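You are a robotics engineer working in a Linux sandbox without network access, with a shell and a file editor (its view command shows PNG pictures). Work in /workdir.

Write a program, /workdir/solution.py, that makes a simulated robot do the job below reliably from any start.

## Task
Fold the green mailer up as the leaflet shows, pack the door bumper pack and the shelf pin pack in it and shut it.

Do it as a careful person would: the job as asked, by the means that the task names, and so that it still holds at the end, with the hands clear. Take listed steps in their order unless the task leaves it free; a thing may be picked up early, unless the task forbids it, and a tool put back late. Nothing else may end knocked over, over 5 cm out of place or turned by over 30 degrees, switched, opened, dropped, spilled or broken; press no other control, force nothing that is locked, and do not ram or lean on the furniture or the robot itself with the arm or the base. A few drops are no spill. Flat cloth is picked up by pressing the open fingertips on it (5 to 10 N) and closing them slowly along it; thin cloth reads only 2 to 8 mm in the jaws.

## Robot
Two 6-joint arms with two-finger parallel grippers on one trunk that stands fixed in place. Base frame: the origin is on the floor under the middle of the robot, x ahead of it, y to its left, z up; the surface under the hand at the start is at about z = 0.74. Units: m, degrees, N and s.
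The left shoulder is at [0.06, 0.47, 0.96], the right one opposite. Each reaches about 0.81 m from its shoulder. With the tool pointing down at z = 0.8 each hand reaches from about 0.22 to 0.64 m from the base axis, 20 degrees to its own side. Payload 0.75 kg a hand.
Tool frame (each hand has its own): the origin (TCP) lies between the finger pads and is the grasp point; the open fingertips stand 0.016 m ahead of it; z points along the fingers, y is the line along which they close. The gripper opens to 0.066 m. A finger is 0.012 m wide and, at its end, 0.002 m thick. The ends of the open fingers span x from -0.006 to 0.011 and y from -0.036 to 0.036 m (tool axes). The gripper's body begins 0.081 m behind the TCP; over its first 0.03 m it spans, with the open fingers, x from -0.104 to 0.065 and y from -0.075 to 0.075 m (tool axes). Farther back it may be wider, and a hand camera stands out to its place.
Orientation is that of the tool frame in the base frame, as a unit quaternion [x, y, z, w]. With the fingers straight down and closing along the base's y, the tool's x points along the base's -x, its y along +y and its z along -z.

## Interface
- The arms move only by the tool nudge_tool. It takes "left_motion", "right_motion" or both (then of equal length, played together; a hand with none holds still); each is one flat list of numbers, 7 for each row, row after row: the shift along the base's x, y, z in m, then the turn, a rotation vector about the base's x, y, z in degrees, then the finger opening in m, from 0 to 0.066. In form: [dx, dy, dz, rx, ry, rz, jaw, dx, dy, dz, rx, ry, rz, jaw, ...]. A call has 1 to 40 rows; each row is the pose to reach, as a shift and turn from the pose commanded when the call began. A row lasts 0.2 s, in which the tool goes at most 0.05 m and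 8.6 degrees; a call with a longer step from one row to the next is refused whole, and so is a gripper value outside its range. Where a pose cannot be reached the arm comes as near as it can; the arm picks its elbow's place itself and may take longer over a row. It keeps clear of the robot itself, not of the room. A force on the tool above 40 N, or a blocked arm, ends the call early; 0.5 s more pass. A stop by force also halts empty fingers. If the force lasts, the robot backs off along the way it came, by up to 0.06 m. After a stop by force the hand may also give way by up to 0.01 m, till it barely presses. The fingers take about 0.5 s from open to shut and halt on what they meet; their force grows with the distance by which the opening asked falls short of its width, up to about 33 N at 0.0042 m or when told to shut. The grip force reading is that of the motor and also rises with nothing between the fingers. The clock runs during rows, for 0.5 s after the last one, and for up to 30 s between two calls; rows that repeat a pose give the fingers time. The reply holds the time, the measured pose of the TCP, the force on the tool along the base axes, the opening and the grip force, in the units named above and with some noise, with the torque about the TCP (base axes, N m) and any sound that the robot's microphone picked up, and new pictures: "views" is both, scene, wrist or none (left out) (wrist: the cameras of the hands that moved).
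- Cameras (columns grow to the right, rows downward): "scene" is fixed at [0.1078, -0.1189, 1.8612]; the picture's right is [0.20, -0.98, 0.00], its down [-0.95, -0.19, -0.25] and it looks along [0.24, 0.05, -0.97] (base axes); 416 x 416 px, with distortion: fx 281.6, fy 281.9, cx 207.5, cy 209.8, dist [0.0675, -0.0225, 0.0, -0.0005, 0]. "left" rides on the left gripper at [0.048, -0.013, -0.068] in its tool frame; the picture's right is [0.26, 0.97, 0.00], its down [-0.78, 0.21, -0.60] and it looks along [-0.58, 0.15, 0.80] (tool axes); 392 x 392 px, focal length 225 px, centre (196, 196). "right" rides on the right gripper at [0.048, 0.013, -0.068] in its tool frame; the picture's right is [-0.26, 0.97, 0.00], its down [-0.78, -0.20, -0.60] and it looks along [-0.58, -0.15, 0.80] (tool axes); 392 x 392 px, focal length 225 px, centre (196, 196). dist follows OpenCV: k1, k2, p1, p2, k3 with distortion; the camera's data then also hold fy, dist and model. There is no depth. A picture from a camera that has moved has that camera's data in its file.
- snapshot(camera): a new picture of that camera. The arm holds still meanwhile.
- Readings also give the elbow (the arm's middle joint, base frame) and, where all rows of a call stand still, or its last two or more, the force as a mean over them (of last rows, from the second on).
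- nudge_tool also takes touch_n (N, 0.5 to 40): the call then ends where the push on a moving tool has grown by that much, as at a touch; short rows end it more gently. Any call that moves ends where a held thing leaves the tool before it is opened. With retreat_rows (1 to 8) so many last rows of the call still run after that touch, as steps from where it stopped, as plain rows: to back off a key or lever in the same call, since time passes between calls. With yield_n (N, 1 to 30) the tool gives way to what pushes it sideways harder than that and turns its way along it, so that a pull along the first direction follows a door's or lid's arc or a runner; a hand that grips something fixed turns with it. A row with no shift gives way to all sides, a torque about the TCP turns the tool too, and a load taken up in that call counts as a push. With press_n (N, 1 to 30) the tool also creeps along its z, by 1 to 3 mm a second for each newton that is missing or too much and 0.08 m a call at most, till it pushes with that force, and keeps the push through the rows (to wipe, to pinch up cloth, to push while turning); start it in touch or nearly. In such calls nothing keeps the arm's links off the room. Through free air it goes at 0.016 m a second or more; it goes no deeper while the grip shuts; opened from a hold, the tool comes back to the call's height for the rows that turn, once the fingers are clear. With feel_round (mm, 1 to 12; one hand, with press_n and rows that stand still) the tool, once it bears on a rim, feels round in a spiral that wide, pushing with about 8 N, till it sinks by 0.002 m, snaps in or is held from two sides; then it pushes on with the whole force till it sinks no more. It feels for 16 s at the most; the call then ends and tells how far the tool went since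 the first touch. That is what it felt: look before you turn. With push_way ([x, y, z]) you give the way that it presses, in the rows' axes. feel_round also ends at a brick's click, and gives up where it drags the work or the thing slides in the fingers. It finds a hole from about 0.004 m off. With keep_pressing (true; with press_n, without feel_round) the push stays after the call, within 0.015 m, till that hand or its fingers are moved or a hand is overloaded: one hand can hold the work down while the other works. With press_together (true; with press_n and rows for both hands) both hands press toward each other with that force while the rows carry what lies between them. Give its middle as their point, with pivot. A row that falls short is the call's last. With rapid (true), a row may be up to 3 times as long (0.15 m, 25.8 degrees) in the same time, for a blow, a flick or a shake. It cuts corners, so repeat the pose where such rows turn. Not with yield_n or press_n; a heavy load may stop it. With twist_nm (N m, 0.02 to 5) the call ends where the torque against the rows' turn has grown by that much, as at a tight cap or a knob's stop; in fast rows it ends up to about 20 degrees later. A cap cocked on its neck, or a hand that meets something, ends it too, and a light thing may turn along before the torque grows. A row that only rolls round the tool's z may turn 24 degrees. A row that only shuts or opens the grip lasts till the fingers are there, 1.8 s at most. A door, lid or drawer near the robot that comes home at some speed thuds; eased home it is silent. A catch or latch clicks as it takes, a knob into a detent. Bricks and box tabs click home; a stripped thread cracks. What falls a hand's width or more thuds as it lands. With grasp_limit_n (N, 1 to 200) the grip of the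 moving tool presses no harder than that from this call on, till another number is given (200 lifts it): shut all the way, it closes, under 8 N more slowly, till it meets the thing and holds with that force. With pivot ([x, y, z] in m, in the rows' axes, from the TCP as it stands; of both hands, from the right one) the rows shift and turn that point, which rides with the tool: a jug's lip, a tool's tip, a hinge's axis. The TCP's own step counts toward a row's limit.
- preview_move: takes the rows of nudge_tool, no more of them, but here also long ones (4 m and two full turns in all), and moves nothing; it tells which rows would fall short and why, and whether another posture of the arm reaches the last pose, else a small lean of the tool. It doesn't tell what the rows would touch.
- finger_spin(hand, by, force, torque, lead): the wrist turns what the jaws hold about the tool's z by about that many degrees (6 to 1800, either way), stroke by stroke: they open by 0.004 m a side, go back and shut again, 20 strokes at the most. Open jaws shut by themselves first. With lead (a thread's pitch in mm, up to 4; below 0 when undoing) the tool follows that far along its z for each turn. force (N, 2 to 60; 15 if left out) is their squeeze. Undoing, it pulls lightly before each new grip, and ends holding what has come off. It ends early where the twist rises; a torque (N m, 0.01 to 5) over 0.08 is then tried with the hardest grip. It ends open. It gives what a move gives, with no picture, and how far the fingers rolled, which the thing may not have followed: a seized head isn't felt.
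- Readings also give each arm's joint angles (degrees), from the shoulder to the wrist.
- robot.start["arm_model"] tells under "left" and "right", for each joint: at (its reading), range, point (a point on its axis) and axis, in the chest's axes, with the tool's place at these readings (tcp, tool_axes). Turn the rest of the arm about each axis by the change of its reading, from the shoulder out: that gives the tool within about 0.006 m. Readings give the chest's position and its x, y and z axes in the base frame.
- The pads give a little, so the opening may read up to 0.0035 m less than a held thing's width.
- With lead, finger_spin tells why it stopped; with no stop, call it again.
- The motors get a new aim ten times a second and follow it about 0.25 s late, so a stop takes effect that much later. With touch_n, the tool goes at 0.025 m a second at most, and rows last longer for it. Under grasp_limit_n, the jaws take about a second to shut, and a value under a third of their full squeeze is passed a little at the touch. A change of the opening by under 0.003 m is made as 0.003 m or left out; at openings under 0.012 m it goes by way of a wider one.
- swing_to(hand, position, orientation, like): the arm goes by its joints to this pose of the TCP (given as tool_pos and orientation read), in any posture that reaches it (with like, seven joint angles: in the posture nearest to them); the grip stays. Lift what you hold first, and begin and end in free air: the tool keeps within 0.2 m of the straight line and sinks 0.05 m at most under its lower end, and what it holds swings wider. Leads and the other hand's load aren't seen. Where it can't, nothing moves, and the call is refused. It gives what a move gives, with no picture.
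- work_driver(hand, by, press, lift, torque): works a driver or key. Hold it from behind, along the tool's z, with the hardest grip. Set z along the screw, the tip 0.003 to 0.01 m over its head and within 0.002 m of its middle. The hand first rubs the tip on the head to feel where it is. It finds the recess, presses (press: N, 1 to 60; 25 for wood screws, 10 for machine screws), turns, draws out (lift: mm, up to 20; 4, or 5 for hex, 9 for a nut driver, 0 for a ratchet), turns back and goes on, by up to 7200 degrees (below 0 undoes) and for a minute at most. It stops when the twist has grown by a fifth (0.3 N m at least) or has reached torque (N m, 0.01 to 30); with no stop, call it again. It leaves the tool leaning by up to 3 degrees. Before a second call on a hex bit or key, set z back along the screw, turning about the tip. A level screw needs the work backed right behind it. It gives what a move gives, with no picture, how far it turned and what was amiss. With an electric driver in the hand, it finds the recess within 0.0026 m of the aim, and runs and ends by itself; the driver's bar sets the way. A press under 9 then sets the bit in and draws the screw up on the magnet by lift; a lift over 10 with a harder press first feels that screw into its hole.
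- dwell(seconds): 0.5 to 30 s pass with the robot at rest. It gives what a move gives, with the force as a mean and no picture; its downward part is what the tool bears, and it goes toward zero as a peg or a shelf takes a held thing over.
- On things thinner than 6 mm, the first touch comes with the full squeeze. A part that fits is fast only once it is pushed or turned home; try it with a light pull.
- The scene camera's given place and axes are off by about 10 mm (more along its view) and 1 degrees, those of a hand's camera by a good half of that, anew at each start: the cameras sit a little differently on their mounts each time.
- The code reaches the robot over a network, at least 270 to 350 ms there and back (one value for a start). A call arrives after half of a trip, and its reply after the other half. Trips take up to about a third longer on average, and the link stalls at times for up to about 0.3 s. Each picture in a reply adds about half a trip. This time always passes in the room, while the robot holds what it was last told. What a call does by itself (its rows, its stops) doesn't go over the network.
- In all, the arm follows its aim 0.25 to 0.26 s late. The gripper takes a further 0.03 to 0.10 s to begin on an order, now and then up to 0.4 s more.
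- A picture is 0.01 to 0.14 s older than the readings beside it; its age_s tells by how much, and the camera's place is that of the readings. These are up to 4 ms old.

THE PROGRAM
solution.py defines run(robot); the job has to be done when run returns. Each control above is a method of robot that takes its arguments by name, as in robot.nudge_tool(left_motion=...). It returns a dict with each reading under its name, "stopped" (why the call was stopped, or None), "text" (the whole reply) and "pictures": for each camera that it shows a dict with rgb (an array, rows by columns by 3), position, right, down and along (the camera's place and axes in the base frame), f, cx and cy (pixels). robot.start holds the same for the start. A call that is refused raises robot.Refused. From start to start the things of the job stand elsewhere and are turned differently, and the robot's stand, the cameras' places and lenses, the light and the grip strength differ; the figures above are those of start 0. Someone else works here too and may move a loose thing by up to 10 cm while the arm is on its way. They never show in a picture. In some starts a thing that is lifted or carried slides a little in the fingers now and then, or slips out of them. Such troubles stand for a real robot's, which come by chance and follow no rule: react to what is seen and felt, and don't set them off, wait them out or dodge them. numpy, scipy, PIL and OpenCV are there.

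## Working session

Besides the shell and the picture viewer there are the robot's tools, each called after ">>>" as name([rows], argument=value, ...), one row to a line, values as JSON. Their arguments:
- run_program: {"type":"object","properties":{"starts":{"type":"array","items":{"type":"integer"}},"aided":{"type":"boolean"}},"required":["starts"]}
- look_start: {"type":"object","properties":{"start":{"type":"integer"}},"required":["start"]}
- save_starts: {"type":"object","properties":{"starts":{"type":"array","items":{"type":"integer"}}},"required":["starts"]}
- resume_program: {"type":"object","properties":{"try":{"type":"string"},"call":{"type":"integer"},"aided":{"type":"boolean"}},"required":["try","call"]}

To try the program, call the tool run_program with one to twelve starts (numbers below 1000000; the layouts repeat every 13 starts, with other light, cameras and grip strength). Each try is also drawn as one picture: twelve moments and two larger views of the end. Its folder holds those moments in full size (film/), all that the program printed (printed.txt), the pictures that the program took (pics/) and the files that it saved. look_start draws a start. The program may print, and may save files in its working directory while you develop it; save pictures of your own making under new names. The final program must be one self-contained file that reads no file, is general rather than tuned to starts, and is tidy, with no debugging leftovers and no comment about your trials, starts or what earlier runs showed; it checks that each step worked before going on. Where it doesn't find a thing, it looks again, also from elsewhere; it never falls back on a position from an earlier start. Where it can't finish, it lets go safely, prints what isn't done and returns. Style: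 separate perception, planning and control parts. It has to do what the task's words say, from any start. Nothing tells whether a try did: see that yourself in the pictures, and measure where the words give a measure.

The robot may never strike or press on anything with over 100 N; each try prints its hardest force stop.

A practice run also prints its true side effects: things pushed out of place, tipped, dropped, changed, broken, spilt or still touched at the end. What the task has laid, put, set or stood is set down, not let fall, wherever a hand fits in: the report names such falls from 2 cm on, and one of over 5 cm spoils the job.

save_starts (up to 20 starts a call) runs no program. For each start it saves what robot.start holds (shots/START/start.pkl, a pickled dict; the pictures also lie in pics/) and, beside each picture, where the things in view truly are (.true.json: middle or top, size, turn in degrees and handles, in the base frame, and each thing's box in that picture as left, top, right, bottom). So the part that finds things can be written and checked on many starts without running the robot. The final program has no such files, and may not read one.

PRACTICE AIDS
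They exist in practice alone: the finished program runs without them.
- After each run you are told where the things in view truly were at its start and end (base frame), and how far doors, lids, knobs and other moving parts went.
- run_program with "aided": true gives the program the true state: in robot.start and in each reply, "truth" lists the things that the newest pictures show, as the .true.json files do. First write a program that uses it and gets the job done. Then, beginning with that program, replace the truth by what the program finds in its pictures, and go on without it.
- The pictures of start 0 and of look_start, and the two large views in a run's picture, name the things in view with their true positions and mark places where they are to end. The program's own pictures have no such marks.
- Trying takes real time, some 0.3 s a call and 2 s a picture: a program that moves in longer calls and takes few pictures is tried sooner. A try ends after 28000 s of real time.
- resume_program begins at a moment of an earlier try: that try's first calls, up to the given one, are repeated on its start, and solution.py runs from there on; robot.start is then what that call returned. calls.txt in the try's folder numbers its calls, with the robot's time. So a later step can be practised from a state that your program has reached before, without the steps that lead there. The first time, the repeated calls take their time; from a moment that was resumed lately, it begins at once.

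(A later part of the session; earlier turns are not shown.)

```bash
cd /workdir && wc -l src/* dev/*.py && cat src/a_head.py src/b_arm.py
```

```text
    74 src/a_head.py
    91 src/b_arm.py
   133 src/c_mailer.py
   259 src/d_see.py
   225 src/e_plan.py
   194 src/f_ctl.py
   321 src/g_job.py
     8 dev/build.py
    80 dev/chk.py
    78 dev/ctl0.py
    80 dev/dry.py
    16 dev/e1.py
    33 dev/e10.py
    32 dev/e11.py
    25 dev/e12.py
     7 dev/e13.py
    19 dev/e14.py
    22 dev/e15.py
    25 dev/e16.py
    29 dev/e17.py
    16 dev/e18.py
    24 dev/e19.py
    21 dev/e2.py
    25 dev/e20.py
    23 dev/e21.py
    20 dev/e3.py
    34 dev/e4.py
    32 dev/e5.py
    39 dev/e6.py
    49 dev/e7.py
    36 dev/e8.py
    50 dev/e9.py
    19 dev/ev.py
    72 dev/flat.py
    25 dev/give.py
    87 dev/h.py
    26 dev/hold.py
   103 dev/j.py
    12 dev/jt.py
    36 dev/kin.py
    66 dev/lib0.py
    24 dev/log.py
    14 dev/mont.py
    12 dev/ortho.py
    31 dev/pick.py
    14 dev/pics.py
    19 dev/plot.py
    34 dev/servo.py
    12 dev/tr.py
    11 dev/x0.py
  2737 total
"""Folds the green mailer, packs the two packs in it and shuts it.

Lengths are in mm, angles of card and tool in degrees, joint angles in radians.
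The parts: geometry, perception, planning, control, and the job itself.
"""
from contextlib import suppress
from itertools import product

import cv2
import numpy as np
from scipy.ndimage import map_coordinates
from scipy.optimize import least_squares
from scipy.spatial.transform import Rotation

HANDS = ('left', 'right')
SIDE = {'left': -1.0, 'right': 1.0}
OTHER = {'left': 'right', 'right': 'left'}
TABLE = 740.0
X, Y, Z = np.eye(3)


class Trouble(Exception):
    """A step did not go as planned."""


class Slipped(Trouble):
    """A move ended because what was between the fingers left them."""


# ======================================================================= geometry

def sind(angle):
    return np.sin(np.radians(angle))


def cosd(angle):
    return np.cos(np.radians(angle))


def wrap(angle, period=360.0):
    return (angle + period / 2) % period - period / 2


def unit(vector):
    vector = np.asarray(vector, float)
    return vector / np.linalg.norm(vector, axis=-1, keepdims=True)


def turn(vector):
    """Rotation matrix of a rotation vector in radians."""
    angle = float(np.sqrt(np.dot(vector, vector)))
    if angle < 1e-12:
        return np.eye(3)
    x, y, z = np.asarray(vector) / angle
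    cross = np.array([[0, -z, y], [z, 0, -x], [-y, x, 0]])
    return np.eye(3) + np.sin(angle) * cross + (1 - np.cos(angle)) * cross @ cross


def about(axis, angle):
    return turn(np.radians(angle) * np.asarray(axis, float))


def turn_between(start, end):
    """Rotation vector (radians, base axes) that takes one orientation to the other."""
    return Rotation.from_matrix(end @ start.T).as_rotvec()


def tool_axes(along, camera_side):
    """Tool orientation with the fingers along one direction and the camera toward another."""
    z = unit(along)
    x = unit(camera_side - z * np.dot(camera_side, z))
    return np.c_[x, np.cross(z, x), z]


SHOULDER = {'left': np.array([60.0, 470.0, 960.0]), 'right': np.array([60.0, -470.0, 960.0])}
UPPER_ARM, FOREARM, WRIST_TO_TCP, TCP_TO_TIP = np.array([60.0, 0.0, 300.0]), 300.0, 199.4, 16.0
JOINT_LOW = np.radians([-170, -100, 6, -165, 8, -170])
JOINT_HIGH = np.radians([170, 67, 172, 165, 120, 170])
OPEN = 66.0


def arm_links(hand, q):
    """Joint axes, elbow, wrist and tool orientation at these joint angles."""
    side = SIDE[hand]
    axes = turn(side * q[0] * Z) @ turn(q[1] * Y)
    pitch = axes[:, 1]
    elbow = SHOULDER[hand] + axes @ UPPER_ARM
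    axes = axes @ turn(q[2] * Y)
    forearm = axes[:, 2]
    axes = axes @ turn(side * q[3] * Z) @ turn(q[4] * Y)
    joints = np.array([side * Z, pitch, pitch, side * forearm, axes[:, 1], side * axes[:, 2]])
    return joints, elbow, elbow + FOREARM * forearm, axes @ turn(side * q[5] * Z)


def forward(hand, q):
    """Place of the TCP and orientation of the tool."""
    _, _, wrist, axes = arm_links(hand, q)
    return wrist + WRIST_TO_TCP * axes[:, 2], axes


def inverse(hand, tcp, axes, near=None):
    """Joint angles for a TCP pose (wrist bent forward, or nearest to `near`); None if too far."""
    side = SIDE[hand]
    wrist = tcp - WRIST_TO_TCP * axes[:, 2] - SHOULDER[hand]
    upper, crank = np.linalg.norm(UPPER_ARM), np.arctan2(UPPER_ARM[0], UPPER_ARM[2])
    cosine = (wrist @ wrist - upper ** 2 - FOREARM ** 2) / (2 * upper * FOREARM)
    if abs(cosine) >= 1:
        return None
    waist, bend = np.arctan2(wrist[1], wrist[0]), np.arccos(cosine)
    lift = (np.arctan2(np.hypot(*wrist[:2]), wrist[2]) - crank
            - np.arctan2(FOREARM * np.sin(bend), upper + FOREARM * cosine))
    rest = (turn(waist * Z) @ turn((lift + bend + crank) * Y)).T @ axes
    choices = [np.array([side * waist, lift, bend + crank,
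                         side * np.arctan2(way * rest[1, 2], way * rest[0, 2]),
                         way * np.arccos(np.clip(rest[2, 2], -1, 1)),
                         side * np.arctan2(way * rest[2, 1], -way * rest[2, 0])]) for way in (1, -1)]
    return choices[0] if near is None else min(choices, key=lambda q: np.abs(q - near).sum())


def jacobian(hand, q, point):
    """Motion of a point on the tool (3 rows) and turn of the tool (3 rows) by each joint."""
    joints, elbow, wrist, _ = arm_links(hand, q)
    pivots = np.array([SHOULDER[hand], SHOULDER[hand], elbow, wrist, wrist, wrist])
    return np.c_[np.cross(joints, point - pivots), joints].T


def weight_sag(hand, q):
    """How far the arm's own weight turns each soft joint."""
    joints, elbow, wrist, axes = arm_links(hand, q)
    upper, fore, along, across = (-np.cross(joints, lever)[:, 2] for lever in (
        (elbow - SHOULDER[hand]) / 1000, (wrist - elbow) / 1000, axes[:, 2], axes[:, 0]))
    return np.radians([0, 3.9 * upper[1] + fore[1] + 0.42 * along[1], 1.7 * fore[2] + 0.03 * along[2],
                       0.48 * along[3], 0.53 * along[4], -0.28 * across[5]])


def read_joints(reply, hand):
    """Joint angles of a reply, refined by the finer reading of the tool's place."""
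    q = np.radians(np.delete(reply[hand + '_joint angles'], 2))
    tcp = 1000 * np.array(reply[hand + '_tool_pos'])
    slope = jacobian(hand, q, tcp)[:3]
    return q + slope.T @ np.linalg.solve(slope @ slope.T + 2e3 * np.eye(3), tcp - forward(hand, q)[0])


class Calibration:
    """How one arm and its camera truly stand, against what the readings say."""

    def __init__(self, hand, values=None):
        self.hand = hand
        self.values = np.zeros(15) if values is None else values
        self.joints, self.base = np.radians(self.values[:6]), self.values[6:9]
        self.mount, self.tilt = self.values[9:12], np.radians(self.values[12:])

    def tip(self, q):
        """True place of the point between the fingertips, and true tool orientation."""
        tcp, axes = forward(self.hand, q + self.joints)
        return tcp + self.base + TCP_TO_TIP * axes[:, 2], axes

    def joints_for(self, tip, axes):
        """Joint readings at which the fingertips truly stand so; None if out of reach."""
        q = inverse(self.hand, tip - TCP_TO_TIP * axes[:, 2] - self.base, axes)
        if q is None or (q - self.joints < JOINT_LOW).any() or (q - self.joints > JOINT_HIGH).any():
            return None
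        return q - self.joints
```

```bash
cd /workdir && cat src/c_mailer.py src/f_ctl.py
```

```text
CARD = 3.0


class Panel:
    """A panel of the blank: it hangs on `parent` at `crease` mm from the blank's middle, toward `out`.

    Its outline is given as (distance from the crease, place along the crease).
    """

    def __init__(self, parent, out, crease, outline):
        self.parent, self.out, self.crease = parent, out, crease
        self.along = Y if out[0] else X
        self.outline = np.array(outline, float)
        self.width = np.ptp(self.outline[self.outline[:, 0] == self.outline[:, 0].min(), 1])
        self.flat = (crease + self.outline[:, :1]) * out + self.outline[:, 1:] * self.along

    def cut_sides(self, panels):
        """The sides of the outline that are cut edges rather than creases, as pairs of corner numbers."""
        creases = [p for p in panels.values() if p.parent and self in (p, panels[p.parent])]
        sides = [(i - 1, i) for i in range(len(self.flat))]
        return np.array([side for side in sides if not any(
            np.abs(self.flat[list(side)] @ p.out - p.crease).max() < 1 for p in creases)], int).reshape(-1, 2)


def mirrored(half):
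    return half + [(out, -along) for out, along in half[::-1]]


def blank():
    panels = {
        'base': Panel(None, Y, 0.0, mirrored([(-64, 103.2), (64, 103.2)])),
        'front': Panel('base', -Y, 64.0, mirrored([(0, 100), (62.6, 100), (62.6, 10), (55.5, 7), (52.6, 0.1)])),
        'back': Panel('base', Y, 64.0, mirrored([(0, 100), (62.8, 100)])),
        'lid': Panel('back', Y, 126.8, mirrored([(0, 92), (125.1, 92)])),
        'tuck': Panel('lid', Y, 251.9, mirrored([(0, 87), (37, 87), (45, 84.7), (53, 77.5), (55.8, 68)]))}
    ear = [(0, 67.9), (57.6, 67.9), (60.4, 71), (60.4, 109), (35.1, 122.6), (0, 124.9)]
    wing = [(0, 130), (11, 132), (18, 136), (28, 144.5), (38, 156.5), (54.3, 181), (54.3, 225.5), (0, 244.6)]
    for hand in HANDS:
        out = SIDE[hand] * X
        panels.update({
            hand + ' front ear': Panel('front', out, 99.9, [(a, -b) for a, b in ear]),
            hand + ' back ear': Panel('back', out, 99.9, ear),
            hand + ' outer': Panel('base', out, 103.2, mirrored([(0, 65.3), (63.2, 65.3)])),
            hand + ' top': Panel(hand + ' outer', out, 166.4, mirrored([(0, 61.2), (6.7, 61.2)])),
            hand + ' inner': Panel(hand + ' top', out, 173.1, mirrored([(0, 61.2), (60.9, 58)])),
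            hand + ' wing': Panel('lid', out, 92.0, wing)})
    return panels


PANELS = blank()
CREASES = tuple(PANELS)[1:]
CUT_SIDES = {name: panel.cut_sides(PANELS) for name, panel in PANELS.items()}
SLOTS = [np.array([(95, 21, 0), (99.3, 21, 0), (99.3, 47.5, 0), (95, 47.5, 0)]) * (u, v, 0)
         for u in (-1, 1) for v in (-1, 1)]


class Frame:
    """Where a panel is: its crease, the ways out from and along the crease, its inner face's normal."""

    def __init__(self, origin, out, along, normal):
        self.origin, self.out, self.along, self.normal = origin, out, along, normal

    def way(self, out=0.0, along=0.0, normal=0.0):
        return out * self.out + along * self.along + normal * self.normal

    def at(self, out=0.0, along=0.0, normal=0.0):
        return self.origin + self.way(out, along, normal)

    def bent(self, angle):
        """The same frame, folded about its crease by so much more."""
        return Frame(self.origin, self.way(cosd(angle), 0, sind(angle)), self.along,
                     self.way(-sind(angle), 0, cosd(angle)))


class Mailer:
    """The mailer's place on the table and the angle of each crease (0 is flat)."""

    def __init__(self, x, y, yaw, angles=None):
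        self.x, self.y, self.yaw = x, y, yaw
        self.angles = dict.fromkeys(CREASES, 0.0)
        self.angles.update(angles or {})
        self.right, self.back, _ = about(Z, yaw).T
        self.poses = {'base': (np.c_[self.right, self.back, Z], self.at(up=CARD / 2))}

    def __getitem__(self, crease):
        return self.angles[crease]

    def folded(self, angles):
        return Mailer(self.x, self.y, self.yaw, {**self.angles, **angles})

    def placed(self, x, y, yaw):
        return Mailer(x, y, yaw, self.angles)

    def way(self, right=0.0, back=0.0, up=0.0):
        return right * self.right + back * self.back + up * Z

    def at(self, right=0.0, back=0.0, up=0.0):
        """A point given from the middle of the base and the table's top."""
        return np.array([self.x, self.y, TABLE]) + self.way(right, back, up)

    def pose(self, name):
        """Rotation and shift that take a panel from the flat blank's axes to its place."""
        if name not in self.poses:
            panel = PANELS[name]
            axes, shift = self.pose(panel.parent)
            bent = axes @ about([panel.out[1], -panel.out[0], 0], self.angles[name])
            self.poses[name] = bent, shift + (axes - bent) @ panel.out * panel.crease
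        return self.poses[name]

    def frame(self, name, angle=None):
        """A panel's frame, as it stands or with its own crease at the given angle."""
        panel, (axes, shift) = PANELS[name], self.pose(name)
        frame = Frame(shift + axes @ panel.out * panel.crease, axes @ panel.out, axes @ panel.along, axes[:, 2])
        return frame if angle is None else frame.bent(angle - self.angles[name])

    def corners(self, name):
        axes, shift = self.pose(name)
        return PANELS[name].flat @ axes.T + shift


class Pack:
    """One of the two packs, lying flat."""

    SIZES = {'door bumper pack': np.array([90.0, 50.0, 18.0]), 'shelf pin pack': np.array([75.0, 45.0, 18.0])}

    def __init__(self, name, x, y, yaw, floor=TABLE):
        self.name, self.size, self.foot, self.yaw = name, self.SIZES[name], np.array([x, y, floor]), yaw

    def corners(self):
        unit_box = np.array([(x, y, z) for x in (-0.5, 0.5) for y in (-0.5, 0.5) for z in (0, 1)])
        return (unit_box * self.size) @ about(Z, self.yaw).T + self.foot


# ======================================================================= control

class Servo:
    """Aims one soft arm: learns its joints' friction, its sag and the offset of its command."""

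    GIVE = np.radians([0.58, 0.225, 0.19, 0.68, 0.42, 3.0]) / 1000

    def __init__(self, hand, reply):
        self.hand, self.calibration = hand, Calibration(hand)
        self.model = np.r_[np.radians([0.17, 0.72, 0.43, 0.25, 0.2, 0.2]), np.ones(6), np.zeros(6)]
        self.doubt = np.diag(np.r_[np.radians([0.05, 0.15, 0.1, 0.08, 0.05, 0.05]), np.full(6, 0.2),
                                   np.zeros(6)] ** 2)
        self.jaw = OPEN
        self.read(reply)
        self.restart()

    def read(self, reply):
        self.q = read_joints(reply, self.hand)
        self.force = np.array(reply[self.hand + '_wrist_force'])
        self.opening = 1000 * reply[self.hand + '_opening']

    def restart(self):
        """Starts afresh from the readings, with the command known only roughly."""
        self.aim, self.way, self.push = self.q, np.zeros(6), np.zeros(3)
        self.command = forward(self.hand, self.q - weight_sag(self.hand, self.q))
        self.model[12:] = self.doubt[12:] = self.doubt[:, 12:] = 0
        self.doubt[12:, 12:] = np.diag(np.r_[8, 8, 10, np.radians([1.5] * 3)] ** 2)

    def now(self):
        return self.calibration.tip(self.q)

    def aimed(self):
        return self.calibration.tip(self.aim)

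    def miss(self):
        return self.now()[0] - self.aimed()[0]

    def _drift(self, q, way):
        """Linear map from the model to how far the joints come to rest off their command."""
        tcp, axes = forward(self.hand, q)
        slope = jacobian(self.hand, q, tcp)
        slope[3:] = axes.T @ slope[3:]
        return np.c_[-np.diag(way), np.diag(weight_sag(self.hand, q)), np.linalg.inv(slope)]

    def row(self, q, way, push):
        """The command that brings the joints to q, moving that way and pushing so."""
        tcp, axes = forward(self.hand, q)
        load = self.GIVE * (push @ jacobian(self.hand, q, tcp + TCP_TO_TIP * axes[:, 2])[:3])
        tcp, axes = forward(self.hand, q + load - self._drift(q, way)[:, :12] @ self.model[:12])
        return tcp - self.model[12:15], axes @ turn(-self.model[15:])

    def rows(self, path):
        """Commands for a path of (joints, jaw, push). Each joint's friction is made up for, but not while the hand
        pushes on the spot: there the joints would creep on."""
        way, mark, last, rows = self.way, self.aim, self.aim, []
        for q, jaw, push in path:
            moves = np.abs(q - mark) > np.radians(0.04)
            way, mark = np.where(moves, np.sign(q - mark), way), np.where(moves, q, mark)
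            if push.any() and np.abs(q - last).max() < 1e-5:
                way = np.zeros(6)
            rows.append((self.row(q, way, push), q, way, jaw, push))
            last = q
        return rows

    def at_ease(self):
        """A row that stays in place with nothing added for friction, so that the arm does not creep on."""
        return self.row(self.aim, np.zeros(6), self.push), self.aim, np.zeros(6), self.jaw, self.push

    def learn(self, before):
        """Kalman update after a move through free air."""
        travel = np.abs(self.q - before)
        self.doubt[12:, 12:] += np.diag(np.r_[[1.0] * 3, np.radians([0.3] * 3)] ** 2) * min(travel.sum(), 1)
        slope = self._drift(self.q, self.way)
        noise = np.radians([0.11, 0.12, 0.15, 0.3, 0.15, 0.3]) + self.model[:6] * (travel < np.radians(0.08))
        gain = self.doubt @ slope.T @ np.linalg.inv(slope @ self.doubt @ slope.T + np.diag(noise ** 2))
        self.model = self.model + gain @ (self.q - self.aim)
        self.doubt = self.doubt - gain @ slope @ self.doubt
        self.aim = self.q


class Hands:
    """Moves both hands along ways of goals."""

    def __init__(self, robot):
        self.robot, self.reply = robot, robot.start
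        self.servo = {hand: Servo(hand, robot.start) for hand in HANDS}

    def __getitem__(self, hand):
        return self.servo[hand]

    def path(self, hand, goals, step, by_joints):
        """Cuts a way into rows of (joints, jaw, push)."""
        servo = self.servo[hand]
        (tip, axes), q, jaw, push, path = servo.aimed(), servo.aim, servo.jaw, servo.push, []
        for goal in goals:
            end = tip if goal.tip is None else goal.tip
            end_axes = axes if goal.axes is None else goal.axes
            end_push = push if goal.push is None else np.asarray(goal.push, float)
            jaw = jaw if goal.jaw is None else goal.jaw
            end_q, spin = servo.calibration.joints_for(end, end_axes), turn_between(axes, end_axes)
            if end_q is None:
                raise Trouble('the %s hand cannot reach %s' % (hand, np.round(end)))
            swing = np.abs(end_q - q) @ [1, 1, 1, 0.5, 1, 0.5] if by_joints else np.linalg.norm(spin)
            count = max(1, int(np.ceil(max(np.linalg.norm(end - tip) / step, np.degrees(swing) / 5,
                                           np.linalg.norm(end_push - push) / 4) - 1e-6)))
            for share in np.arange(1, count + 1) / count:
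                between = q + share * (end_q - q) if by_joints else servo.calibration.joints_for(
                    tip + share * (end - tip), turn(share * spin) @ axes)
                if between is None:
                    raise Trouble('the %s hand cannot get to %s' % (hand, np.round(end)))
                path.append((between, jaw, push + share * (end_push - push)))
            tip, axes, q, push = end, end_axes, end_q, end_push
        return path

    def move(self, ways, step=5.0, free=False, by_joints=False, **options):
        """Plays the ways (hand: goals). Moves through free air end gently and are learnt from."""
        paths = {hand: self.path(hand, goals, step, by_joints) for hand, goals in ways.items()}
        before = {hand: self.servo[hand].q for hand in paths}
        for hand, path in paths.items():
            if free:
                start, (end, jaw, push) = path[-2][0] if len(path) > 1 else self.servo[hand].aim, path[-1]
                path[-1:] = [(end + share * (start - end), jaw, push) for share in (0.45, 0.15, 0)]
        rows = {hand: self.servo[hand].rows(path) for hand, path in paths.items()}
        length = max(map(len, rows.values()))
        for first in range(0, length, 40):
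            last = min(first + 40, length)
            self._play({hand: [part[min(i, len(part) - 1)] for i in range(first, last)]
                        for hand, part in rows.items()}, options if last == length else {})
        for hand in paths if free else ():
            self.servo[hand].learn(before[hand])
        return self.reply

    def reachable(self, hand, goals):
        return all(self.servo[hand].calibration.joints_for(goal.tip, goal.axes) is not None for goal in goals)

    def travel(self, goals):
        """By the joints, through free air, to one goal for each hand."""
        self.move({hand: [goal] for hand, goal in goals.items()}, 30, free=True, by_joints=True)

    def withdraw(self, hands, way=60 * Z, **options):
        """Stops pushing and backs off."""
        self.move({hand: [Goal(push=0 * Z), Goal(self.servo[hand].aimed()[0] + way)] for hand in hands}, 20,
                  free=True, **options)

    def approach(self, goals, above=100.0, gap=6.0):
        """Comes down to just over the goals."""
        self.travel({hand: goal.shifted(above * Z) for hand, goal in goals.items()})
        for height, step in ((gap + 18, 25), (gap, 7)):
            self.move({hand: [goal.shifted(height * Z)] for hand, goal in goals.items()}, step, free=True)

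    def press(self, goals, force, above=100.0):
        self.approach(goals, above)
        self.move({hand: [goal, Goal(push=-force * Z)] for hand, goal in goals.items()}, 4)

    def insist(self, hand, times=2):
        """Where the card resists more or less than was reckoned, moves the aim on by what the hand falls short."""
        servo = self.servo[hand]
        goal = servo.aimed()[0]
        for _ in range(times):
            self.move({hand: [Goal(servo.aimed()[0] + 0.8 * (goal - servo.now()[0]))] + [Goal()] * 5})

    def settle(self, hands):
        self._play({hand: [self.servo[hand].at_ease()] for hand in hands}, {})

    def dwell(self, seconds):
        self.reply = self.robot.dwell(seconds=seconds)
        for servo in self.servo.values():
            servo.read(self.reply)

    def view(self, hand):
        return View(self.robot.snapshot(camera=hand)['pictures'][hand], hand, self.servo[hand].q)

    def calibrations(self):
        return {hand: servo.calibration for hand, servo in self.servo.items()}

    def _play(self, rows, options):
        motions = {}
        for hand, part in rows.items():
            tcp, axes = self.servo[hand].command
            motions[hand + '_motion'] = [float(value) for (end, end_axes), _, _, jaw, _ in part for value in np.r_[
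                (end - tcp) / 1000, np.degrees(turn_between(axes, end_axes)), jaw / 1000]]
        self.reply = self.robot.nudge_tool(**motions, **options)
        for hand, part in rows.items():
            servo = self.servo[hand]
            servo.command, servo.aim, servo.way, servo.jaw, servo.push = part[-1]
        for servo in self.servo.values():
            servo.read(self.reply)
        if self.reply['stopped'] or 'out of reach' in self.reply['text']:
            for servo in self.servo.values():
                servo.restart()
            why = self.reply['stopped'] or 'out of reach'
            raise (Slipped if 'left the tool' in why else Trouble)('the move was cut short: %s' % why)
```

```bash
cd /workdir && cat src/e_plan.py
```

```text
# ======================================================================= planning

class Goal:
    """A point on a hand's way. What is left out stays as it was; `push` is the force to exert."""

    def __init__(self, tip=None, axes=None, jaw=None, push=None):
        self.tip, self.axes, self.jaw, self.push = tip, axes, jaw, push

    def shifted(self, shift):
        return Goal(self.tip + shift, self.axes, self.jaw, self.push)


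WALL_PLACE, LID_PLACE, BOX_PLACE = (412.0, 85.0, -78.0), (335.0, 35.0, -90.0), (362.0, 10.0, -90.0)
PACK_OF = {'left': 'shelf pin pack', 'right': 'door bumper pack'}
PARKING = {'left': (340.0, 450.0), 'right': (360.0, -375.0)}
DOWN, GRASP_HEIGHT, GRASP_LEAN = tool_axes(-Z, -X), 5.0, 10.0
SURVEY = {
    'left': [(66, 4, 122, -52, 51, -31), (57, 6, 117, 15, 40, 42), (42, 5, 126, 72, 27, 18), (11, 21, 144, 114, 77, 1),
             (19, 49, 65, 65, 75, 110), (26, 50, 64, 48, 108, -18), (29, 55, 43, 18, 108, -58)],
    'right': [(81, 19, 113, -80, 61, -35), (31, 47, 65, 70, 72, 93), (24, 30, 113, 104, 61, 58), (53, 0, 126, 75, 24, 37),
              (54, 19, 116, 49, 27, 16), (35, 52, 64, 57, 90, 21), (38, 54, 35, 13, 107, -68)]}
FRONT_HOLD, LID_HOLD, CRANK_HOLD = (-21, 28, -0.73, 0.27, -14), (30, 187, 0.35, -0.4, -100), (-14, 7, 0.09, -0.37, 54)
FLAP_HOLD = (200, -15, 0.4, 0, -90)
EAR_CAMERA, EAR_PUSH = {'front': -30, 'back': -50}, {'front': 147, 'back': 150}
ASIDE = {'left': (-45, -4, -0.05, -0.02, 86), 'right': (42, -1, 0.14, -0.07, 86)}
LOCK_HOLD = {'left': (-28, 15, -0.28, -0.33, 50), 'right': (30, 12, 0.22, -0.36, 126)}
CATCH_LEAN, SCOOP_LEAN, SCOOP_FORCE, HOLD_FORCE, STIFFNESS = 10.0, 24.0, 11.0, 26.0, 0.035
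CRANK = [(0, 0, 45, 0), (20, 3, 35, 5), (45, 5, 10, 12), (65, 0, -5, 15), (80, -12, -5, 18), (95, -22, -5, 20),
         (108, -30, 0, 22), (118, -36, 0, 24)]


def between(stages, count):
    """Rows of numbers that run evenly through the stages, `count` rows to each."""
    stages = np.array(stages, float)
    return [a + share * (b - a) for a, b in zip(stages, stages[1:]) for share in np.arange(1, count + 1) / count]


def leaning(toward, lean, camera_side):
    """Fingers down, with the wrist leaning that way."""
    return tool_axes(-Z * cosd(lean) - toward * sind(lean), camera_side)


def by_finger(point, axes, jaw, side, push=None):
    """The goal that puts the tip of the finger on that side at the point."""
    return Goal(point - jaw / 2 * axes[:, 1] * np.sign(axes[:, 1] @ side), axes, jaw, push)


def outward(hand):
    return -SIDE[hand] * Y


def viewing(hand, target, toward, distance, camera_side=-X):
    """The open hand's camera looks at the target from that direction, past the fingertips."""
    ray = unit([-0.31, -0.08 * SIDE[hand], 0.95])
    axes = tool_axes(-toward, camera_side) @ tool_axes(ray, X).T
    return Goal(target + distance * unit(toward) - axes @ [48, 13 * SIDE[hand], -84], axes, OPEN, 0 * Z)


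def overview(mailer, hand):
    return viewing(hand, mailer.at(45 * SIDE[hand], 0, 30), Z + 0.42 * outward(hand) - 0.25 * X, 360)


def drag_route(mailer, place):
    """Places of the mailer on its way: sideways first, so that the lid stays away from the table's back."""
    stages = [(mailer.x, mailer.y, place[2] + wrap(mailer.yaw - place[2])), (min(mailer.x, place[0]), *place[1:]), place]
    if np.hypot(mailer.x - place[0], mailer.y - place[1]) < 40:
        del stages[1]
    return [mailer] + [mailer.placed(*stage) for stage in between(stages, 6)]


def drag_way(route, hand):
    """Shut fingers ride on the flat outer side wall, where they stay best within reach."""
    spots = [[mailer.at(120 * SIDE[hand], back, CARD) for mailer in route] for back in (0, 15, -15, 30, -30, 45, -45)
             if abs(back) < 40 or route[0]['front'] < 30]
    best = min(spots, key=lambda way: max(45, *(abs(spot[0] - 365) for spot in way)))
    axes = leaning(outward(hand), 22, -X - 0.85 * outward(hand) * (route[0]['back'] > 30))
    return [Goal(spot, axes, 0) for spot in best]


def pack_grasps(pack, hand):
    """Both ways to take a pack by its long sides, the easier one first."""
    long_side = about(Z, pack.yaw) @ X
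    long_side = long_side * np.sign(long_side @ (0.6 * outward(hand) - X) + 1e-9)
    return [Goal(pack.foot + GRASP_HEIGHT * Z, leaning(-way * long_side, GRASP_LEAN, way * long_side), OPEN) for way in (1, -1)]


def holding(mailer, right, back, lean_right, lean_back, camera):
    """Shut fingers on the base; the camera is turned by that angle from the right toward the back."""
    return Goal(mailer.at(right, back, CARD), tool_axes(-mailer.way(lean_right, lean_back, 1),
                                                        mailer.way(cosd(camera), sind(camera))), 0)


def crease_moment(name, angle):
    """What it takes, in N mm, to bend a fresh crease so far."""
    return STIFFNESS * PANELS[name].width * np.sign(angle) * min(abs(angle), 0.43 * abs(angle) + 7)


class Scoop:
    """Raises the edge of a flap that lies on the table, so that the open hand's outer finger gets under it."""

    def __init__(self, mailer, name, along, camera_side):
        self.name, self.along, self.camera_side = name, along, camera_side
        self.length, flat = PANELS[name].outline[:, 0].max(), mailer.folded(dict.fromkeys(CREASES, 0))
        self.flap, self.edge = flat.frame(name), mailer.frame(name).at(self.length, along)
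        self.gap = self.edge[2] - TABLE - CARD / 2

    def at(self, frame, beyond=0.0, off=-1.0, push=None, lean=SCOOP_LEAN, jaw=OPEN):
        """The fingertip so far beyond the edge of the flap, as it stands in that frame."""
        return by_finger(frame.at(self.length + beyond, self.along, off),
                         leaning(self.flap.out, lean, self.camera_side), jaw, self.flap.out, push)

    def start(self):
        return self.at(self.flap, 4, lean=CATCH_LEAN)

    def engage(self):
        """Slides over the table up to the edge, and presses against it."""
        return [self.at(self.flap, -1, push=-SCOOP_FORCE * self.flap.out - 3 * Z, lean=CATCH_LEAN)] + [Goal()] * 6

    def lift(self):
        """Friction carries the edge up, quickly lest it creep off, till the crease takes a set; the finger lets go."""
        way = [self.at(self.flap.bent(angle), -1, push=-SCOOP_FORCE * self.flap.out + Z * angle / 25, lean=CATCH_LEAN + angle / 4)
               for angle in (0, 3, 10, 20, 31, 42, 45, 45, 45)]
        return way + [self.at(self.flap.bent(40), 8, push=0 * Z), self.start().shifted(20 * Z)]

    def under(self, lean):
        """Down to the table, and in under the raised edge."""
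        return [self.at(self.flap, beyond, off, push, lean) for beyond, off, push in (
            (6, 8, 0 * Z), (4, 0, -Z), (-3, 0, -Z - 2 * self.flap.out))]

    def bending(self, frame, angle, depth, lean=SCOOP_LEAN, jaw=OPEN):
        """So deep under the flap, with the force that bends its crease so far."""
        return self.at(frame, -depth, -2, crease_moment(self.name, angle) / (self.length - depth) * frame.normal, lean, jaw)


def wing_pinch(mailer, hand, back, lid, wing, tilt, depth=13.0, off=0.0, jaw=None, push=None):
    """Fingers on a lid wing, pointing at its crease, with the mailer folded so."""
    frame = mailer.folded({'back': back, 'lid': lid, hand + ' wing': wing}).frame(hand + ' wing')
    return Goal(frame.at(depth, 198, off), tool_axes(frame.way(-cosd(tilt), -sind(tilt)), -frame.along), jaw, push)


def crank(mailer, hand, back, lid, wing, tilt):
    """The pinch on the wing, with the force that bends both creases and one that holds the base down."""
    force = (crease_moment('back', back) - crease_moment('lid', lid)) / PANELS['back'].outline[:, 0].max()
    push = mailer.frame('back', back).way(-np.interp(back, [30, 65, 85, 118, 135, 155], [0, 5, 14, 16, 10, 5.5]), 0, force)
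    return wing_pinch(mailer, hand, back, lid, wing, tilt, push=push + 0.1 * SIDE[hand] * min(push[2], 0) * mailer.right)


def wing_entry(mailer, hand):
    """With one finger under the wing of the flat lid, the hand shuts on it."""
    return [wing_pinch(mailer, hand, *CRANK[0], off=max(jaw / 2 - 3, 0), jaw=jaw, push=0 * Z)
            for jaw in (66, 66, 58, 48, 36, 24, 12, 0, 0, 0)]


def ear_push(mailer, hand, wall, angle, share):
    """Shut fingers behind an ear at that angle, with that share of the force that bends it so far."""
    name, end, side = '%s %s ear' % (hand, wall), 1 if wall == 'back' else -1, SIDE[hand]
    ear = mailer.frame(name, angle)
    up = mailer.way(side * np.interp(angle, [45, 150], [1.2, 0.8]), -end * np.interp(angle, [110, 155], [0, 0.22]), 1)
    return Goal(ear.at(47, 80 * end, -5), tool_axes(-up, mailer.way(side * cosd(EAR_CAMERA[wall]), sind(EAR_CAMERA[wall]))), 0,
                share * crease_moment(name, max(angle, 20)) / 47 * ear.normal)


def ear_way(mailer, hand, wall, top):
    """Comes from outside, gets behind an ear and pushes it round to that angle."""
    first = min(mailer['%s %s ear' % (hand, wall)], 60) - 24
    way = [ear_push(mailer, hand, wall, angle, np.clip((angle - first - 24) / 30, 0, 1)) for angle in np.r_[first:top:9, top]]
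    return [way[0].shifted(mailer.way(SIDE[hand] * 45 * (first < 0)))] + way


def ear_press(mailer, hand, wall, angle, force):
    """Shut fingers on an ear's top edge, with the ear's wall at that angle."""
    ear = mailer.folded({wall: angle}).frame('%s %s ear' % (hand, wall))
    return Goal(ear.at(28, 123 if wall == 'back' else -123), leaning(outward(hand), 8, -outward(hand)), 0, -force * Z)


def side_folded(mailer, hand, outer, over):
    """The mailer with one outer side wall up so far and its inner wall turned `over` from it."""
    return mailer.folded({hand + ' outer': outer, hand + ' top': over / 2, hand + ' inner': over / 2})


def straddle(mailer, hand, outer, over, radius, lean, jaw=None):
    """One fingertip on the inner side wall's outer face; the other, unless `jaw` is given, on the outer wall's."""
    folded = side_folded(mailer, hand, outer, over)
    point, wall = folded.frame(hand + ' inner').at(radius, 0, -CARD / 2), folded.frame(hand + ' outer')
    out = SIDE[hand] * mailer.right
    axes = about(mailer.right, 7) @ leaning(out, lean, -mailer.back)
    if jaw is None:
        jaw = (CARD / 2 + (point - wall.origin) @ wall.normal) / abs(axes[:, 1] @ wall.normal)
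    return by_finger(point, axes, jaw, -out, -np.interp(outer + over, [140, 180, 225, 240], [0, 3, 3, 0]) * Z)


def tuck_pinch(mailer, hand, angle, depth=22.0, jaw=None):
    """Fingers on the tuck flap from the side, so deep, with the flap at that angle."""
    tuck = mailer.frame('tuck', angle)
    return Goal(tuck.at(32, SIDE[hand] * (87 - depth)), tool_axes(-SIDE[hand] * tuck.along, tuck.out), jaw)


def wing_push(mailer, hand, angle, radius=45.0, play=0.0):
    """From the side: one fingertip on the outer face of a wing at that angle, the other behind the lid."""
    flat, wing = mailer.frame(hand + ' wing', 0), mailer.frame(hand + ' wing', angle)
    point = wing.at(radius, 200, -CARD / 2)
    jaw = (point - flat.origin) @ flat.normal + CARD / 2 + np.interp(angle, [80, 115], [12, 0]) + play
    push = -flat.out * crease_moment(hand + ' wing', angle) / radius * max(sind(angle), 0) * (play == 0)
    return by_finger(point, tool_axes(flat.way(-1, 0, -np.interp(angle, [20, 120], [0.4, 0])), -flat.along), np.clip(jaw, 12, OPEN), flat.normal, push)


def corner_grip(mailer, hand, lid, tuck, reach, lean, tilt, play=0.0):
    """Fingers astride the crease between lid and tuck flap, one so far along the lid and one on the flap. The wrist
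    leans toward the front by `lean` and to its own side by `tilt`; `play` takes the front finger off the flap."""
    folded, along = mailer.folded({'lid': lid, 'tuck': tuck}), SIDE[hand] * 60
    point, flap = folded.frame('lid').at(125.1 - reach, along, -CARD / 2), folded.frame('tuck')
    up, across = mailer.way(0, -sind(lean), cosd(lean)), mailer.way(0, -cosd(lean), -sind(lean))
    jaw = (flap.at(0, 0, -CARD / 2) - point) @ flap.normal / (across @ flap.normal)
    axes = tool_axes(-up * cosd(tilt) - SIDE[hand] * mailer.right * sind(tilt), SIDE[hand] * mailer.right)
    return by_finger(point + 6 * sind(tilt) * up, axes, min(jaw + play, OPEN), -across)


def wall_press(mailer):
    """Open fingers on the top edge of the front wall, leaning out of the lid's way."""
    return Goal(mailer.frame('front').at(64, 0, -0.5), leaning(-mailer.back, 17, mailer.back), 60)


def pack_place(mailer, hand):
    """The grasp on the hand's pack where that is to lie in the box."""
    return Goal(mailer.at(35 * SIDE[hand], 4, CARD + GRASP_HEIGHT), leaning(-mailer.back, GRASP_LEAN, mailer.back))
```

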